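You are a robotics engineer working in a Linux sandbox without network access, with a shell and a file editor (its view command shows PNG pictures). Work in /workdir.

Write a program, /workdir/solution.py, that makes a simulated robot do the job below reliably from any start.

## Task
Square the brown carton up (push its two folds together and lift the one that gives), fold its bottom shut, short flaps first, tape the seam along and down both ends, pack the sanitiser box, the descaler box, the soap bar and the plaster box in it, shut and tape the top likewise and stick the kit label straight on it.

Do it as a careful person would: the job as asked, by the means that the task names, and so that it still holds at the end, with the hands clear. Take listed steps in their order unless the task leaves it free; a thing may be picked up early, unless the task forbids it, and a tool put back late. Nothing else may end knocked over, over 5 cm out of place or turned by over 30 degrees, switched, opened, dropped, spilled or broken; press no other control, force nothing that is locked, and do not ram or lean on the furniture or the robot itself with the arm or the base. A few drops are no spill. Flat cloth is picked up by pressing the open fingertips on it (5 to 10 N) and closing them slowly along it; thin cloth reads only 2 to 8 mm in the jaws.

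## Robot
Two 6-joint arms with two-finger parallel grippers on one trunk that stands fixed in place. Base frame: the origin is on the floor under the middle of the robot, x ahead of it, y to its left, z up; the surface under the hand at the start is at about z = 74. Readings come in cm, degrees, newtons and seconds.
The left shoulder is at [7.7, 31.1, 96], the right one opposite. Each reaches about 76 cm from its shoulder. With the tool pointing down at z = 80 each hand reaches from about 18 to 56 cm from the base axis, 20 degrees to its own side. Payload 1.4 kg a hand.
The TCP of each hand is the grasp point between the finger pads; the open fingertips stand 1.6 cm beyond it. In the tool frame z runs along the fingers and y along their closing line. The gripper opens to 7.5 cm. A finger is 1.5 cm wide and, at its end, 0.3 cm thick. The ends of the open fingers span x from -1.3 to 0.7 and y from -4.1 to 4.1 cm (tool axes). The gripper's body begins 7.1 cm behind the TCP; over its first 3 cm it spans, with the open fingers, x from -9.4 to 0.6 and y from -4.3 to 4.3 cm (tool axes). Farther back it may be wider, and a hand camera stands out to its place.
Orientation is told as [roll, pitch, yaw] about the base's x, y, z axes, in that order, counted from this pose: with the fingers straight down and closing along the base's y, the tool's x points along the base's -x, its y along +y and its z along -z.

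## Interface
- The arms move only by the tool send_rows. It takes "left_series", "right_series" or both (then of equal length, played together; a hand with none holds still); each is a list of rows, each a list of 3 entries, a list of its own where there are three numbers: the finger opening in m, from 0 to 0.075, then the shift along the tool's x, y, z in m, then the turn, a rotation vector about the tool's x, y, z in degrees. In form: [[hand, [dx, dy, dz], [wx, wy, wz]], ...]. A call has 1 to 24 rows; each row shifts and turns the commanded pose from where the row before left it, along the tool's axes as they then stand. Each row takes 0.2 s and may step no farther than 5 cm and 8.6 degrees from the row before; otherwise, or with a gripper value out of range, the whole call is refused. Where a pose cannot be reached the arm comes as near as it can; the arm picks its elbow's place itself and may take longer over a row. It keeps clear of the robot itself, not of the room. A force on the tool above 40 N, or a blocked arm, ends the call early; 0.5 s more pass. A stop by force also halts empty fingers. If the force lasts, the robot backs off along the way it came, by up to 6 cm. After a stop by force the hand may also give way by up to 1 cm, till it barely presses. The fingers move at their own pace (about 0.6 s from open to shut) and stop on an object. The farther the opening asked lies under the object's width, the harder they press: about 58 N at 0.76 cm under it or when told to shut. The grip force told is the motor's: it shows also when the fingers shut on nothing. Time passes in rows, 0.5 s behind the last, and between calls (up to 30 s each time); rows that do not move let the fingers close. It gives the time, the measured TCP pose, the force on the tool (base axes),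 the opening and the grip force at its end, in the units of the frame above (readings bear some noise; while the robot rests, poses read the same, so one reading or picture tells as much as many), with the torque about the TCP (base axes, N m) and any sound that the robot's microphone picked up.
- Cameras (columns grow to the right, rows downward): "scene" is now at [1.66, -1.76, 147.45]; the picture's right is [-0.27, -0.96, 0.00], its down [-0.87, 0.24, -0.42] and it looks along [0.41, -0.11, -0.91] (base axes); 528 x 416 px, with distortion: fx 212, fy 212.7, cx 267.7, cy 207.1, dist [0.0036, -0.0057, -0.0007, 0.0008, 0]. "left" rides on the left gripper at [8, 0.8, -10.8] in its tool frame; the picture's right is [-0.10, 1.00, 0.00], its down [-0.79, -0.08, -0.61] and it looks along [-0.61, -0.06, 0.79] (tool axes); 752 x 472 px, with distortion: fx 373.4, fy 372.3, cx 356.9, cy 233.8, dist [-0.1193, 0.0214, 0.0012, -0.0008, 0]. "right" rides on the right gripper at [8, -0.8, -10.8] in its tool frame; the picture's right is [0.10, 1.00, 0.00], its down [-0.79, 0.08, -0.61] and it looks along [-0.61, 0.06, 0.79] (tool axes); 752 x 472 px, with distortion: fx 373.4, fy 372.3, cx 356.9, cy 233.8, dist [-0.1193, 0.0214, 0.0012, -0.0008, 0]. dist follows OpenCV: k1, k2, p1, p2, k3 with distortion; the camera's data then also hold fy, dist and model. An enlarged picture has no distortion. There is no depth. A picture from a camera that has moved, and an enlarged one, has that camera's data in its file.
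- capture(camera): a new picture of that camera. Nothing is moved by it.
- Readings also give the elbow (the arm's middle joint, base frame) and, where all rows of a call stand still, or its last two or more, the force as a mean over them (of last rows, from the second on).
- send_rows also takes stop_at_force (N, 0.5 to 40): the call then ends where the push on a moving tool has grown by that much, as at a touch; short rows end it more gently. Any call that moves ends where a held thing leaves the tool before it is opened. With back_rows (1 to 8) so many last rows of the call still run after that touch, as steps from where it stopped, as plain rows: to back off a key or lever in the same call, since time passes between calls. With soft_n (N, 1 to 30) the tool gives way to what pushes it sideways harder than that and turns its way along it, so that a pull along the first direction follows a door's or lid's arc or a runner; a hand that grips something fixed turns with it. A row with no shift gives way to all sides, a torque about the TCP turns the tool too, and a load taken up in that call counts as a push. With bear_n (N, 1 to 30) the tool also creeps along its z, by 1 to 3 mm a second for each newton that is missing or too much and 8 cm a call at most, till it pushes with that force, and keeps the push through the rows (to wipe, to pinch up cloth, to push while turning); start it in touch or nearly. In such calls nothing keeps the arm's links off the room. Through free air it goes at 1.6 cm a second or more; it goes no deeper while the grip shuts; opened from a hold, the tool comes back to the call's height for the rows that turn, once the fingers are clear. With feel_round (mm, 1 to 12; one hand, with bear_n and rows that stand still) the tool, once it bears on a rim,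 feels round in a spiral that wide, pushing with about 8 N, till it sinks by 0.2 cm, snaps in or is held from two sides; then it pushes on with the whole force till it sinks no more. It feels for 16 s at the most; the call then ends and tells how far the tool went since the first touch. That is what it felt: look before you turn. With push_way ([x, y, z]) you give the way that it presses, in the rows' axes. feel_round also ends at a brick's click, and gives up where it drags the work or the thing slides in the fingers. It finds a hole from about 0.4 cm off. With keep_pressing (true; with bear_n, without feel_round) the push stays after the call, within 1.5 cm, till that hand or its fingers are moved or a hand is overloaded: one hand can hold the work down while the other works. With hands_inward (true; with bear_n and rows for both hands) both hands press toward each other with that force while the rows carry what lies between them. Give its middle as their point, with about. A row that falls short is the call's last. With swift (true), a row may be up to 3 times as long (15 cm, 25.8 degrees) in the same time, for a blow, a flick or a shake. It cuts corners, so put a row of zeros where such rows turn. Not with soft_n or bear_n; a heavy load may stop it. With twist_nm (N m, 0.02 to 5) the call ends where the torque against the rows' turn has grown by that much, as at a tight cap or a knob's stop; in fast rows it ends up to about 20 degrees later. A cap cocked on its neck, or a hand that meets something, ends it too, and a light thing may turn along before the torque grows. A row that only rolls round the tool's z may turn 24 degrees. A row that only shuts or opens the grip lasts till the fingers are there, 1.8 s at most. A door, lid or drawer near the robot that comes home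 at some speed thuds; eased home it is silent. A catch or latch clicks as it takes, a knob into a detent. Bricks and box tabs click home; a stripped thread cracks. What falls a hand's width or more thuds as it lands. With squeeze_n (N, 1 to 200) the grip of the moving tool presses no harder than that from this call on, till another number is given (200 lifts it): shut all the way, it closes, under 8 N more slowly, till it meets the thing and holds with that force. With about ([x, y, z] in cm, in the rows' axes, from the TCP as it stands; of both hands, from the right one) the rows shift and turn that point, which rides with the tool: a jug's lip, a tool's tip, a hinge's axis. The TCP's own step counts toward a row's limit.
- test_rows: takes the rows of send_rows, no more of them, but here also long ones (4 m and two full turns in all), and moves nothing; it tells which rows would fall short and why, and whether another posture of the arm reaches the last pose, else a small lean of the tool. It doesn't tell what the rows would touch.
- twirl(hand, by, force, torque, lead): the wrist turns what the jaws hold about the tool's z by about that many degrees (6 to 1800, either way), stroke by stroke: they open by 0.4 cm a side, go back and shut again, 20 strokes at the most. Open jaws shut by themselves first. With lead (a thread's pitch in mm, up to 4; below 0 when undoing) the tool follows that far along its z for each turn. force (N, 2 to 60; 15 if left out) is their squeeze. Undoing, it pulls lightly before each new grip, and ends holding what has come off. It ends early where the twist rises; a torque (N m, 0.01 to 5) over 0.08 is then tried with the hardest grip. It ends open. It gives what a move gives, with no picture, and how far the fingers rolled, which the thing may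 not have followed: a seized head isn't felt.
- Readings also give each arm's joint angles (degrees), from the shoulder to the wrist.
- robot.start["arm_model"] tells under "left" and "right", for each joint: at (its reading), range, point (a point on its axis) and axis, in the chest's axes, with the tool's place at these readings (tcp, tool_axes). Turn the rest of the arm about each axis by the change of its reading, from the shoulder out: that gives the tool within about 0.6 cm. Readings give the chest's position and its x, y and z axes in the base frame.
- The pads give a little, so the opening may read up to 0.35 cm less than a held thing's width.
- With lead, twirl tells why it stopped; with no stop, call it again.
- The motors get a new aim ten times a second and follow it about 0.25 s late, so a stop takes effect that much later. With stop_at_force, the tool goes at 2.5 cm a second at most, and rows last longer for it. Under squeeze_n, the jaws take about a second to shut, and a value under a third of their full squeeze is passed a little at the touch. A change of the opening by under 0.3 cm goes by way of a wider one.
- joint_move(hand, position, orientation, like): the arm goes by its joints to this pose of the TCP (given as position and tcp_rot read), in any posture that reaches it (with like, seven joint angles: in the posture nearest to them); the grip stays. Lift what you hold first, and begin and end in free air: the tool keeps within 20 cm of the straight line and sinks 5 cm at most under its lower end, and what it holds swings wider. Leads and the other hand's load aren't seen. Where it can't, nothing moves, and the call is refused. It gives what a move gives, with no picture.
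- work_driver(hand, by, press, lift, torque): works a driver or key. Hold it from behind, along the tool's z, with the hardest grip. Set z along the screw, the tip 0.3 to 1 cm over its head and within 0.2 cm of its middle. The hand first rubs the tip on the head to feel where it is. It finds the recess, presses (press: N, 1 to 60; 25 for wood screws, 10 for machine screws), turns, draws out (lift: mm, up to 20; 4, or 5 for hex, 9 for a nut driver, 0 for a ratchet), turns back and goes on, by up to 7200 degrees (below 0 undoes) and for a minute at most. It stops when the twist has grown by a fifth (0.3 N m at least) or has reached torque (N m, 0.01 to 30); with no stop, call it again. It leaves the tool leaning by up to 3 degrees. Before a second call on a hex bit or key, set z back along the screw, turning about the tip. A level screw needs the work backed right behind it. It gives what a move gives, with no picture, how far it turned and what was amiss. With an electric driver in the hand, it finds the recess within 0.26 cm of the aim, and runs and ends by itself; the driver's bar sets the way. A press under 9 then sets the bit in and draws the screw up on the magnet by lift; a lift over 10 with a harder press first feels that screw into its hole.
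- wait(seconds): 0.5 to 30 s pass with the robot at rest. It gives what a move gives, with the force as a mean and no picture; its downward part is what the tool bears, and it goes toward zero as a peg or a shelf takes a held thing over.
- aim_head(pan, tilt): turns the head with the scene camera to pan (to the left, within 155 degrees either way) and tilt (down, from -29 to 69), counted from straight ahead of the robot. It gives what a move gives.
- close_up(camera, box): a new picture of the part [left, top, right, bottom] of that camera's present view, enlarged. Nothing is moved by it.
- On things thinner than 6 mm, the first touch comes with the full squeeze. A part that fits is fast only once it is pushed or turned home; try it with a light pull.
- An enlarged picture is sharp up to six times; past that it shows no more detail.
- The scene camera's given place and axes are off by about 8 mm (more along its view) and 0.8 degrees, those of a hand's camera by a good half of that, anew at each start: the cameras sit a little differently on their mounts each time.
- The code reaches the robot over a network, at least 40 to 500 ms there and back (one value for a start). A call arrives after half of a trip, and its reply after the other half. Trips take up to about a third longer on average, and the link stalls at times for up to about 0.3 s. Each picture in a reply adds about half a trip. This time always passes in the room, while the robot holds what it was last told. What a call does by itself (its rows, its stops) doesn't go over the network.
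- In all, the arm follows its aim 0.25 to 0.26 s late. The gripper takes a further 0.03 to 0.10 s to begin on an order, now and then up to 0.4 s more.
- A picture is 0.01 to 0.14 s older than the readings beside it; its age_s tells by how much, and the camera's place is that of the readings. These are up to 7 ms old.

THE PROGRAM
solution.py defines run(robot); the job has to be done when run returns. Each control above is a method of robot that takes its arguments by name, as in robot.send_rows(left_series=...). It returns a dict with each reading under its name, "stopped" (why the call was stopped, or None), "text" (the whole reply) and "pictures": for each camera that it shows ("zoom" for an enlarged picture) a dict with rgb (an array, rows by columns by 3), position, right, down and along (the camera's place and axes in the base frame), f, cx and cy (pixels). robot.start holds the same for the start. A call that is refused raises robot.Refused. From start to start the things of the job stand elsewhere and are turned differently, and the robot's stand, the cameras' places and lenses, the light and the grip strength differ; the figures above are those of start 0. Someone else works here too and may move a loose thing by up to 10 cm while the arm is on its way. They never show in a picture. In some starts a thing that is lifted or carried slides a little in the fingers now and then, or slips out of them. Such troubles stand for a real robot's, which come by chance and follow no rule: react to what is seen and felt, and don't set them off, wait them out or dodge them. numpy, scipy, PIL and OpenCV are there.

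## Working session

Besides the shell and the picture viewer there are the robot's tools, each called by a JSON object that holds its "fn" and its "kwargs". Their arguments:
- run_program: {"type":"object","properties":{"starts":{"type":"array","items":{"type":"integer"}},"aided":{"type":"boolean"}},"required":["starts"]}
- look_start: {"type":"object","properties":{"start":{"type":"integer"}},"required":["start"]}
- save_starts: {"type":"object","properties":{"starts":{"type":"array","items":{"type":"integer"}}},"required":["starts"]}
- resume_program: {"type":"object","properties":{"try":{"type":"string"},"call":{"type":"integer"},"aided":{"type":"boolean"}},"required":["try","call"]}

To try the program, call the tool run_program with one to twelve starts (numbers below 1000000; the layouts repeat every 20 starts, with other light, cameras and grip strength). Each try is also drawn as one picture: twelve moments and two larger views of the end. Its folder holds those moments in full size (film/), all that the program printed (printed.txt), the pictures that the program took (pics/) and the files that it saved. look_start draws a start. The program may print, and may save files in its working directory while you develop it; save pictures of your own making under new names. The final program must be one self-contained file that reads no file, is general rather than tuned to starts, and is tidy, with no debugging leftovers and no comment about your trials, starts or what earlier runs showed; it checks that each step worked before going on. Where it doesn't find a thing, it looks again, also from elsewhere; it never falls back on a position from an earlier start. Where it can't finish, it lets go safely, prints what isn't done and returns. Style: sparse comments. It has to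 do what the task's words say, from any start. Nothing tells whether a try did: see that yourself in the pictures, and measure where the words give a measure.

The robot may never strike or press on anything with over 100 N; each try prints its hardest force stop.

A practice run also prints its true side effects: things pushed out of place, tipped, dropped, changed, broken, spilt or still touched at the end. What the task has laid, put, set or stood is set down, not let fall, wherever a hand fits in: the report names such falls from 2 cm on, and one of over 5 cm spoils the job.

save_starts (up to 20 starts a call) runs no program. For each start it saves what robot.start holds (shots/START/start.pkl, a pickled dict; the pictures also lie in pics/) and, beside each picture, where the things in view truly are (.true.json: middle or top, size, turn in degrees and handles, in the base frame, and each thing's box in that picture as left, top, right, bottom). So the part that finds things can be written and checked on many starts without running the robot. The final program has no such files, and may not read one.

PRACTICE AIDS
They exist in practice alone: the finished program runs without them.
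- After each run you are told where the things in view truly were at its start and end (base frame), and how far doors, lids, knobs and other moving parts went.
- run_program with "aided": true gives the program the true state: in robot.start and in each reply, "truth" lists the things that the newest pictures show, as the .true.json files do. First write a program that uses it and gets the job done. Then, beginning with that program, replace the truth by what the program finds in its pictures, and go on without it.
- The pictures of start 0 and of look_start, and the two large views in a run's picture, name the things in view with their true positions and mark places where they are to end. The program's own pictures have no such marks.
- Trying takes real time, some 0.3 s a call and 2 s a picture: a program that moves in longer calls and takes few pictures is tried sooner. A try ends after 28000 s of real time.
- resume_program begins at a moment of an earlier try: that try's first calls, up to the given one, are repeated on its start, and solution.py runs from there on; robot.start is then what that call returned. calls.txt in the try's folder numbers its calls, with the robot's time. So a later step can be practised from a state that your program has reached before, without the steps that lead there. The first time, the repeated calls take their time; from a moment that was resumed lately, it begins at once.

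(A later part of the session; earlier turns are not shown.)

```bash
cd /workdir; ls -la . src tools dev; wc -l src/*.py
```

```text
.:
total 56
drwxr-xr-x  10 agent agent  4096 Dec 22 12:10 .
drwxr-xr-x  22 root  root   4096 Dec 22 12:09 ..
drwxr-xr-x   3 agent agent  4096 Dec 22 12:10 dev
drwxr-xr-x   2 agent agent  4096 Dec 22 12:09 pics
drwxr-xr-x 123 agent agent  4096 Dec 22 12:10 runs
drwxr-xr-x  22 agent agent  4096 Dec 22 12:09 shots
-rw-r--r--   1 agent agent   129 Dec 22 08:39 solution.py
drwxr-xr-x   2 agent agent  4096 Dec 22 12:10 src
drwxr-xr-x   3 agent agent  4096 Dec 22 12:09 start0
drwxr-xr-x   2 agent agent  4096 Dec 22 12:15 tools
drwxr-xr-x   2 agent agent  4096 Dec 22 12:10 view

dev:
total 208
drwxr-xr-x  3 agent agent  4096 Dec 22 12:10 .
drwxr-xr-x 10 agent agent  4096 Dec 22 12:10 ..
drwxr-xr-x  2 agent agent  4096 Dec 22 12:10 __pycache__
-rw-r--r--  1 agent agent  1423 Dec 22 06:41 collect.py
-rw-r--r--  1 agent agent  6402 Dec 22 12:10 dbg.py
-rw-r--r--  1 agent agent  5149 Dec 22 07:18 dbg_old.py
-rw-r--r--  1 agent agent  2782 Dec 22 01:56 exp_square.py
-rw-r--r--  1 agent agent  1298 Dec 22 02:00 exp_stand.py
-rw-r--r--  1 agent agent 23615 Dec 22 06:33 flow.py
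-rw-r--r--  1 agent agent  1284 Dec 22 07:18 hook.py
-rw-r--r--  1 agent agent  2830 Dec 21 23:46 kin.py
-rw-r--r--  1 agent agent 76611 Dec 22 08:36 layouts.pkl
-rw-r--r--  1 agent agent  3986 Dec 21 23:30 lib.py
-rw-r--r--  1 agent agent   865 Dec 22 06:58 mounts.pkl
-rw-r--r--  1 agent agent   915 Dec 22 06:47 off.py
-rw-r--r--  1 agent agent  1067 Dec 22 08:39 probe.py
-rw-r--r--  1 agent agent   509 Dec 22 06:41 runner.py
-rw-r--r--  1 agent agent  3390 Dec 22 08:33 truth0.pkl
-rw-r--r--  1 agent agent  3390 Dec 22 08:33 truth10.pkl
-rw-r--r--  1 agent agent  3531 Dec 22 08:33 truth13.pkl
-rw-r--r--  1 agent agent  3545 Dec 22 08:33 truth16.pkl
-rw-r--r--  1 agent agent  3353 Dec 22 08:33 truth17.pkl
-rw-r--r--  1 agent agent  3784 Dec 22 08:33 truth18.pkl
-rw-r--r--  1 agent agent  3390 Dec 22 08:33 truth4.pkl
-rw-r--r--  1 agent agent  3390 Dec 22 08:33 truth6.pkl
-rw-r--r--  1 agent agent  3568 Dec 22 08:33 truth7.pkl
-rw-r--r--  1 agent agent  3390 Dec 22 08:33 truth8.pkl

src:
total 136
drwxr-xr-x  2 agent agent  4096 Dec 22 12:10 .
drwxr-xr-x 10 agent agent  4096 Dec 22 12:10 ..
-rw-r--r--  1 agent agent  4602 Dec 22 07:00 a_kin.py
-rw-r--r--  1 agent agent  7774 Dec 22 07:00 b_motion.py
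-rw-r--r--  1 agent agent  6320 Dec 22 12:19 c_room.py
-rw-r--r--  1 agent agent  7286 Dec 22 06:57 d_sight.py
-rw-r--r--  1 agent agent 16436 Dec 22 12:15 e_things.py
-rw-r--r--  1 agent agent 10429 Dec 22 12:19 f_watch.py
-rw-r--r--  1 agent agent 14064 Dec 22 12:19 g_tube.py
-rw-r--r--  1 agent agent 16976 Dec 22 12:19 h_flaps.py
-rw-r--r--  1 agent agent  8802 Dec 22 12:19 i_tape.py
-rw-r--r--  1 agent agent  9395 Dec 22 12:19 j_pack.py
-rw-r--r--  1 agent agent  1354 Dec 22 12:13 k_job.py

tools:
total 136
drwxr-xr-x  2 agent agent 4096 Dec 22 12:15 .
drwxr-xr-x 10 agent agent 4096 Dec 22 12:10 ..
-rw-r--r--  1 agent agent  641 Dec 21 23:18 bp.py
-rw-r--r--  1 agent agent 4679 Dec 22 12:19 dry.py
-rwxr-xr-x  1 agent agent  174 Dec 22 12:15 dryall.sh
-rw-r--r--  1 agent agent  360 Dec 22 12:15 ed.py
-rw-r--r--  1 agent agent  678 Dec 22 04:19 film.py
-rw-r--r--  1 agent agent  776 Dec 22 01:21 fit.py
-rw-r--r--  1 agent agent 1501 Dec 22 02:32 fitlim.py
-rwxr-xr-x  1 agent agent  244 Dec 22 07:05 go.sh
-rw-r--r--  1 agent agent  450 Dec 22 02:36 h.py
-rwxr-xr-x  1 agent agent  568 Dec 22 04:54 last.sh
-rw-r--r--  1 agent agent 1405 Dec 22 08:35 layouts.py
-rwxr-xr-x  1 agent agent  218 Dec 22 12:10 log.sh
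-rw-r--r--  1 agent agent 1505 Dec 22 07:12 looks.py
-rw-r--r--  1 agent agent  800 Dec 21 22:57 mont.py
-rw-r--r--  1 agent agent 1897 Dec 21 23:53 plan.py
-rw-r--r--  1 agent agent 1429 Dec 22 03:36 reach.py
-rw-r--r--  1 agent agent  374 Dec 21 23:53 rec.py
-rw-r--r--  1 agent agent  700 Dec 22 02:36 s2.py
-rw-r--r--  1 agent agent  837 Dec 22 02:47 s3.py
-rw-r--r--  1 agent agent  792 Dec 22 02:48 s4.py
-rw-r--r--  1 agent agent  684 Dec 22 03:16 s5.py
-rw-r--r--  1 agent agent 1751 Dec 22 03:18 s6.py
-rw-r--r--  1 agent agent 1254 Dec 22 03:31 s7.py
-rw-r--r--  1 agent agent 1360 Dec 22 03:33 s8.py
-rw-r--r--  1 agent agent  929 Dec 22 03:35 s9.py
-rw-r--r--  1 agent agent  610 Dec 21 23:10 sheet.py
-rw-r--r--  1 agent agent 1324 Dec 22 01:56 standup.py
-rw-r--r--  1 agent agent 2458 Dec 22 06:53 t1.py
-rw-r--r--  1 agent agent  636 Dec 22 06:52 t2.py
-rw-r--r--  1 agent agent  583 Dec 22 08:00 t3.py
-rw-r--r--  1 agent agent  363 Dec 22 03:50 tips.py
   144 src/a_kin.py
   166 src/b_motion.py
   124 src/c_room.py
   151 src/d_sight.py
   318 src/e_things.py
   209 src/f_watch.py
   262 src/g_tube.py
   319 src/h_flaps.py
   188 src/i_tape.py
   189 src/j_pack.py
    30 src/k_job.py
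  2100 total
```

```bash
cd /workdir; cat src/a_kin.py src/b_motion.py src/c_room.py
```

```text
import contextlib
import itertools
from collections import namedtuple

import cv2
import numpy as np
from scipy import ndimage, optimize
from scipy.spatial import distance
from scipy.spatial.transform import Rotation

LEFT, RIGHT = HANDS = ('left', 'right')
OTHER = {LEFT: RIGHT, RIGHT: LEFT}
X, Y, Z = np.eye(3)
ZERO = np.zeros(3)
DOWN = np.diag([-1.0, 1.0, -1.0])


class Trouble(Exception):
    """A step did not work."""


def vec(*values):
    return np.array(values, float)


def unit(v):
    return np.asarray(v, float) / np.linalg.norm(v)


def norm(v):
    return float(np.linalg.norm(v))


def wrap(angle, period=360.0):
    return (angle + period / 2) % period - period / 2


def sin(angle):
    return np.sin(np.radians(angle))


def cos(angle):
    return np.cos(np.radians(angle))


def bearing(v):
    return float(np.degrees(np.arctan2(v[1], v[0])))


def rot(rotvec):
    return cv2.Rodrigues(np.radians(np.asarray(rotvec, float)))[0]


def rotvec(R):
    return Rotation.from_matrix(R).as_rotvec(degrees=True)


def Rx(angle):
    return rot(angle * X)


def Ry(angle):
    return rot(angle * Y)


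def Rz(angle):
    return rot(angle * Z)


def frame(z, x):
    z = unit(z)
    x = unit(x - z * np.dot(x, z))
    return np.column_stack([x, np.cross(z, x), z])


# ---------------------------------------------------------------- arms

class Arm:
    """Kinematics and compliance of one arm (cm, degrees, newtons)."""

    LOW = vec(-148, -88, 2, -88, 2, -118)
    HIGH = vec(173, 118, 175, 88, 178, 118)
    UPPER, FORE, LINK, BEND = 26.4, 25.23, 7.4, 13.76
    TIP = vec(4.45, 0, 16.63)
    STIFFNESS = np.radians(vec(8000, 8000, 8000, 1000, 1000, 1000))
    FRICTION = vec(0.28, 0.48, 0.65, 0.77, 0.75, 0.76)
    LOAD_FRICTION = vec(0, 0.43, 0.2, 0.62, 0.85, 0) / 30
    MOST_LEAD = 9.6

    def __init__(self, name):
        self.side = 1 if name == RIGHT else -1
        self.base = vec(6, -30 * self.side, 96)

    def chain(self, q):
        """Shoulder, elbow, two wrist joints, TCP and the tool's axes."""
        out = vec(cos(q[0]), self.side * sin(q[0]), 0)
        points = [self.base + 2 * out]
        pitch = q[1] + q[2] + q[3]
        for length, angle in (self.UPPER, q[1]), (self.FORE, q[1] + q[2] - self.BEND), (self.LINK, pitch):
            points.append(points[-1] + length * (out * sin(angle) + Z * cos(angle)))
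        R = Rz(self.side * q[0]) @ Ry(pitch - 180) @ Rx(self.side * (90 - q[4])) @ Rz(-self.side * q[5]) @ DOWN
        return points + [points[-1] + R @ self.TIP], R

    def pose(self, q):
        points, R = self.chain(q)
        return points[-1], R

    def solve(self, p, R):
        """Joint angles for a pose and the room left to the limits (below 0: out of reach)."""
        wrist = p - R @ self.TIP - self.base
        azimuth = bearing(wrist)
        M = Rz(-azimuth) @ R @ DOWN
        pitch = (np.degrees(np.arctan2(M[0, 2], M[2, 2])) + 240) % 360 - 60
        lean = -np.degrees(np.arcsin(np.clip(M[1, 2], -1, 1)))
        roll = np.degrees(np.arctan2(M[1, 0], M[1, 1]))
        r = np.hypot(*wrist[:2]) - 2 - self.LINK * sin(pitch)
        h = wrist[2] - self.LINK * cos(pitch)
        span = np.hypot(r, h)
        a, b = self.UPPER, self.FORE
        elbow = np.degrees(np.arccos(np.clip((span ** 2 - a * a - b * b) / (2 * a * b), -1, 1)))
        shoulder = np.degrees(np.arctan2(r, h) - np.arctan2(b * sin(elbow), a + b * cos(elbow)))
        elbow += self.BEND
        q = vec(self.side * azimuth, shoulder, elbow, pitch - shoulder - elbow, 90 - self.side * lean, -self.side * roll)
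        return q, min((q - self.LOW).min(), (self.HIGH - q).min(), 4 * (a + b - span - 0.5))

    def jacobian(self, q):
        (_, *points), R = self.chain(q)
        out = vec(cos(q[0]), self.side * sin(q[0]), 0)
        across = np.cross(Z, out)
        pitch = q[1] + q[2] + q[3]
        lean = self.side * (out * cos(pitch) - Z * sin(pitch))
        axes = [self.side * Z, across, across, across, lean, self.side * R[:, 2]]
        pivots = [self.base, self.base + 2 * out, points[0], points[1], points[2], points[2]]
        return np.array([np.r_[np.cross(a, points[-1] - o), a] for a, o in zip(axes, pivots)]).T

    def deflection(self, q, load):
        """How far the joints' aims must lead for the tool to exert this force and torque."""
        return self.jacobian(q).T @ load / self.STIFFNESS

    def friction(self, q):
        return self.FRICTION + self.LOAD_FRICTION * abs(self.jacobian(q)[2])

    def load(self, q, deflection):
        return np.linalg.lstsq(self.jacobian(q).T, deflection * self.STIFFNESS, rcond=1e-4)[0]


Way = namedtuple('Way', 'p R force torque grip', defaults=(None, ZERO, ZERO, None))


def tip(point, R, force=ZERO, grip=None):
    """The way that has the fingertips at a point, pressing with a force."""
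    reach = 1.4 * R[:, 2]
    return Way(point - reach, R, force, np.cross(reach, force), grip)


def lean(toward, angle, x):
    """Tool axes that point down, the fingertips ahead toward one side by this angle."""
    return frame(unit(toward) * sin(angle) - Z * cos(angle), x)


def raised(way, by):
    return way._replace(p=way.p + by * Z)


class Hand:
    """What one hand was last told: the pose it should have and the command that leads it there."""

    def __init__(self, name, reading):
        self.name = name
        self.arm = Arm(name)
        self.grip = float(np.clip(reading[name + '_opening'], 0, 7.5))
        self.read(reading)
        self.rest()

    def read(self, reading):
        self.p = vec(*reading[self.name + '_position'])
        self.R = Rotation.from_euler('xyz', reading[self.name + '_tcp_rot'], degrees=True).as_matrix() @ DOWN
        self.force = vec(*reading[self.name + '_force'])
        self.opening = reading[self.name + '_opening']
        self.q = self.arm.solve(self.p, self.R)[0]

    @property
    def fingertip(self):
        return self.p + 1.4 * self.R[:, 2]

    def rest(self):
        self.goal = Way(self.p, self.R, grip=self.grip)
        self.command = (self.p, self.R)
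        self.lead = np.zeros(6)

    def swing(self, *ways):
        """Ways that lead through the given ones by even turns of the joints."""
        out, last = [], self.goal
        for way in ways:
            way = self.complete(way, last)
            a, b = (self.arm.solve(w.p, w.R)[0] for w in (last, way))
            count = 1 + int(abs(b - a).max() / 10)
            for k in range(1, count):
                p, R = self.arm.pose(a + (b - a) * k / count)
                out.append(between(last, way, k / count)._replace(p=p, R=R))
            out.append(way)
            last = way
        return out

    def complete(self, way, before):
        return Way(np.asarray(way.p, float), before.R if way.R is None else way.R, np.asarray(way.force, float),
                   np.asarray(way.torque, float), before.grip if way.grip is None else way.grip)

    def commands(self, ways):
        """Commanded poses for these ways, with the joints' give and friction allowed for."""
        arm, lead, out = self.arm, self.lead, []
        last = arm.solve(self.goal.p, self.goal.R)[0]
        for way in ways:
            q, room = arm.solve(way.p, way.R)
            if room < (-2 if way is ways[-1] else -20):
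                raise Trouble(f'the {self.name} hand cannot reach {way.p.round()}')
            friction = arm.friction(q)
            lead = np.clip(lead + 3 * (q - last), np.minimum(lead, -friction), np.maximum(lead, friction))
            give = lead + arm.deflection(q, np.r_[way.force, way.torque])
            aim = q + give * min(1, arm.MOST_LEAD / (norm(arm.pose(q + give)[0] - way.p) + 1e-6))
            aim = np.clip(aim, arm.LOW + 0.5, arm.HIGH - 0.5)
            aim[2] = max(aim[2], arm.BEND + 8)
            out.append((way, arm.pose(aim), lead))
            last = q
        return out


def between(a, b, t):
    return Way(a.p + t * (b.p - a.p), a.R @ rot(t * rotvec(a.R.T @ b.R)), a.force + t * (b.force - a.force),
               a.torque + t * (b.torque - a.torque), b.grip)


class Body:
    """The robot with both hands."""

    def __init__(self, robot):
        self.robot = robot
        self.hands = {name: Hand(name, robot.start) for name in HANDS}
        self.left, self.right = self.hands[LEFT], self.hands[RIGHT]
        self.reply = robot.start
        self.sounds = ''

    def call(self, control, **arguments):
        try:
            self.reply = getattr(self.robot, control)(**arguments)
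        except self.robot.Refused as refusal:
            raise Trouble(f'{control} was refused: {refusal}') from None
        self.sounds += ''.join(line for line in self.reply['text'].splitlines() if line.startswith('heard'))
        for hand in self.hands.values():
            if hand.name + '_position' in self.reply:
                hand.read(self.reply)
        return self.reply

    def move(self, step=3.0, hold=0, **tracks):
        """Leads the hands named through their ways, in step with each other."""
        options = {key: tracks.pop(key) for key in list(tracks) if key not in HANDS}
        tracks = {name: [ways] if isinstance(ways, Way) else list(ways) for name, ways in tracks.items()}
        dense = {name: [] for name in tracks}
        last = {name: self.hands[name].goal for name in tracks}
        for i in range(max(map(len, tracks.values()))):
            goal = {name: self.hands[name].complete(ways[min(i, len(ways) - 1)], last[name])
                    for name, ways in tracks.items()}
            count = 1 + int(max(max(norm(goal[n].p - last[n].p), norm(rotvec(last[n].R.T @ goal[n].R)) / 2,
                                    norm(goal[n].force - last[n].force) / 2) for n in tracks) / step)
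            for name in tracks:
                dense[name] += [between(last[name], goal[name], (k + 1) / count) for k in range(count)]
                self.hands[name].grip = goal[name].grip
            last = goal
        self.play({name: self.hands[name].commands(ways + ways[-1:] * hold) for name, ways in dense.items()},
                  **options)

    def play(self, plans, **options):
        rows = {name: [] for name in plans}
        pose = {name: self.hands[name].command for name in plans}
        for entries in zip(*plans.values()):
            steps = {name: (entry[1][0] - pose[name][0], rotvec(pose[name][1].T @ entry[1][1]))
                     for name, entry in zip(plans, entries)}
            parts = 1 + int(max(max(norm(shift) / 4.9, norm(turn) / 8.4) for shift, turn in steps.values()))
            for name, (way, _, lead) in zip(plans, entries):
                shift, turn = steps[name][0] / parts, steps[name][1] / parts
                for _ in range(parts):
                    p, R = pose[name]
                    pose[name] = (p + shift, R @ rot(turn))
                    rows[name].append(([way.grip / 100, (R.T @ shift / 100).tolist(), turn.tolist()],
                                       way, pose[name], lead))
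        for first in range(0, len(rows[next(iter(plans))]), 24):
            batch = {name: entries[first:first + 24] for name, entries in rows.items()}
            reply = self.call('send_rows', **{name + '_series': [e[0] for e in entries]
                                              for name, entries in batch.items()}, **options)
            for name, entries in batch.items():
                hand = self.hands[name]
                _, hand.goal, hand.command, hand.lead = entries[-1]
            if reply['stopped']:
                for name in batch:
                    self.hands[name].rest()
                raise Trouble(f"a move was stopped: {reply['stopped']}")

    def settle(self, *names, within=0.2, tries=2):
        """In free air: takes out what friction has left between the hands and their goals."""
        for _ in range(tries):
            off = [hand for hand in map(self.hands.get, names) if norm(hand.p - hand.goal.p) > within]
            if not off:
                break
            for hand in off:
                error = hand.arm.solve(hand.goal.p, hand.goal.R)[0] - hand.q
                hand.lead = np.clip(hand.lead + error, -2.5, 2.5)
            self.move(hold=1, **{hand.name: hand.goal._replace(grip=None) for hand in off})

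    def set_grip(self, name, opening, **options):
        self.move(hold=3, **{name: self.hands[name].goal._replace(grip=opening)}, **options)


# ---------------------------------------------------------------- room

TABLE = 74.0
Block = namedtuple('Block', 'centre R half')


class Place:
    """A frame on the table: u ahead along its yaw, v to the left of that."""

    def __init__(self, origin, yaw):
        self.o = vec(origin[0], origin[1], TABLE)
        self.yaw = float(yaw)
        self.R = Rz(yaw)
        self.u, self.v = self.R[:, 0], self.R[:, 1]

    def __call__(self, a, b, z=0.0):
        return self.o + a * self.u + b * self.v + z * Z

    def local(self, p):
        return (np.asarray(p, float) - self.o) @ self.R

    def outline(self, a, b, z=0.5):
        """Points round the rectangle that spans these two ranges."""
        corners = [self(a[i], b[j], z) for i, j in ((0, 0), (0, 1), (1, 1), (1, 0), (0, 0))]
        return np.vstack([np.linspace(p, q, 9) for p, q in zip(corners, corners[1:])])

    def toward(self, other, t):
        return Place(self.o + t * (other.o - self.o), self.yaw + t * wrap(other.yaw - self.yaw))

    def block(self, a, b, z):
        """The block that spans these three ranges."""
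        low, high = np.array([a, b, z], float).T
        return Block(self(*(low + high) / 2), self.R, (high - low) / 2)


def gaps(balls, blocks):
    """How far each block is from the nearest ball (x, y, z, radius)."""
    centres, axes, halves = (np.array(part) for part in zip(*blocks))
    out = abs((balls[None, :, :3] - centres[:, None]) @ axes) - halves[:, None]
    return (np.linalg.norm(np.maximum(out, 0), axis=2) + np.minimum(out.max(axis=2), 0) - balls[:, 3]).min(axis=1)


class Mover(Body):
    """The robot among the things that it knows of."""

    FINGER = np.array([(x, r, z, r) for z, r, back in ((1.1, 0.35, -0.6), (-0.8, 0.45, -2.4), (-2.6, 0.7, -4.2),
                                                       (-4.4, 0.95, -6.2), (-6.2, 1.2, -9.8))
                       for x in np.linspace(0.6 - r, back + r, 2 + int(-back / 3))])
    PALM = np.array([(x, y, -8.2, 1.9) for x in (-8.3, -4.6, -1) for y in (-3, 0, 3)]
                    + [(-4.6, 0, -12.5, 3.3), (1, 0, -12.6, 0.9), (4.5, 0, -12.6, 0.9), (8.2, 0, -12.3, 2)])
    DETOURS = [vec(*lift, 0, 0, 0) for lift in ((0, -12, 0), (0, -25, 5), (-20, -12, 0), (-35, -25, 10), (0, -30, 25))]

    def __init__(self, robot):
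        super().__init__(robot)
        self.things = {'table': [Block(vec(60, 0, TABLE - 20), np.eye(3), vec(60, 150, 20))],
                       'stand': [Block(vec(0, 0, 86), np.eye(3), vec(14.3, 60, 3.5)),
                                 Block(vec(0, 0, 120), np.eye(3), vec(4, 4, 40))]}
        self.loads = {name: np.zeros((0, 4)) for name in HANDS}

    def blocks(self, skip=()):
        return [block for key, blocks in self.things.items() if key not in skip for block in blocks]

    def gap(self, points, skip=()):
        """How near these points come to a thing that is on or by the table."""
        points = np.reshape(points, (-1, 3))
        return gaps(np.c_[points, np.zeros(len(points))], self.blocks(('table', *skip))).min()

    def balls(self, name, q, grip):
        (_, elbow, bend, wrist, p), R = self.hands[name].arm.chain(q)
        finger = self.FINGER + vec(0, grip / 2, 0, 0)
        hand = np.vstack([finger, finger * vec(1, -1, 1, 1), self.PALM, self.loads[name]])
        hand[:, :3] = p + hand[:, :3] @ R.T
        motor = wrist + 4.5 * np.cross(unit(wrist - bend), Rz(self.hands[name].arm.side * q[0]) @ Y)
        arm = [np.r_[wrist, 4.5], np.r_[motor, 4], np.r_[bend, 5]]
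        arm += [np.r_[bend + t * (elbow - bend), 4.2] for t in (0.25, 0.5, 0.75, 1)]
        return np.vstack([hand, arm])

    def clearance(self, name, qs, grip, skip=(), beside=None):
        """The gaps from an arm in these postures to each block and to the other arm, where that stands or will."""
        balls = np.vstack([self.balls(name, q, grip) for q in qs])
        found = gaps(balls, self.blocks(skip))
        if 'arm' in skip:
            return found
        other = self.hands[OTHER[name]]
        way = other.complete(beside or other.goal, other.goal)
        theirs = self.balls(other.name, other.arm.solve(way.p, way.R)[0], way.grip)
        return np.r_[found, (distance.cdist(balls[:, :3], theirs[:, :3]) - balls[:, 3:] - theirs[:, 3]).min() - 2]

    def ease(self, name, ways, skip=(), beside=None):
        """How freely a hand can take these ways: its joints' room in degrees, or five for each cm of gap."""
        hand = self.hands[name]
        qs, rooms = zip(*[hand.arm.solve(way.p, way.R) for way in ways])
        if min(rooms) < -5:
            return min(rooms) - 50
        return min(14, *rooms, 5 * self.clearance(name, qs, max(way.grip or 0 for way in ways), skip, beside).min())

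    def choose(self, name, options, ways_of, skip=(), beside=None):
        return max(options, key=lambda option: self.ease(name, ways_of(option), skip, beside))

    def route(self, name, way, skip=()):
        """Ways from where the hand is to this one, round whatever is between."""
        hand = self.hands[name]
        arm, way = hand.arm, hand.complete(way, hand.goal)
        first, last = (arm.solve(w.p, w.R)[0] for w in (hand.goal, way))
        grip = max(way.grip, hand.opening)
        wanted = np.minimum(3.5, self.clearance(name, [first, last], grip, skip)) - 0.3

        def detours(q):
            p, R = arm.pose(q)
            lifts = [lifted for lifted, room in (arm.solve(p + by * Z, R) for by in (7, 15)) if room > 1]
            return [[]] + [[via] for via in lifts + [np.clip(q + d, arm.LOW + 4, arm.HIGH - 4) for d in self.DETOURS]]
        paths = [[first, *a, *b, last] for a in detours(first) for b in detours(last)]
        best = (-np.inf, None)
        for path in sorted(paths, key=lambda path: abs(np.diff(path, axis=0))[:, :3].sum()):
            qs = [q for a, b in zip(path, path[1:]) for q in np.linspace(a, b, 2 + int(abs(b - a).max() / 3))]
            best = max(best, ((self.clearance(name, qs, grip, skip) - wanted).min(), path), key=lambda pair: pair[0])
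            if best[0] >= 0:
                break
        return hand.swing(*[Way(*arm.pose(q), way.force, way.torque, way.grip) for q in best[1][1:-1]], way)

    def travel(self, name, way, skip=(), **options):
        self.move(**{name: self.route(name, way, skip)}, **options)
```

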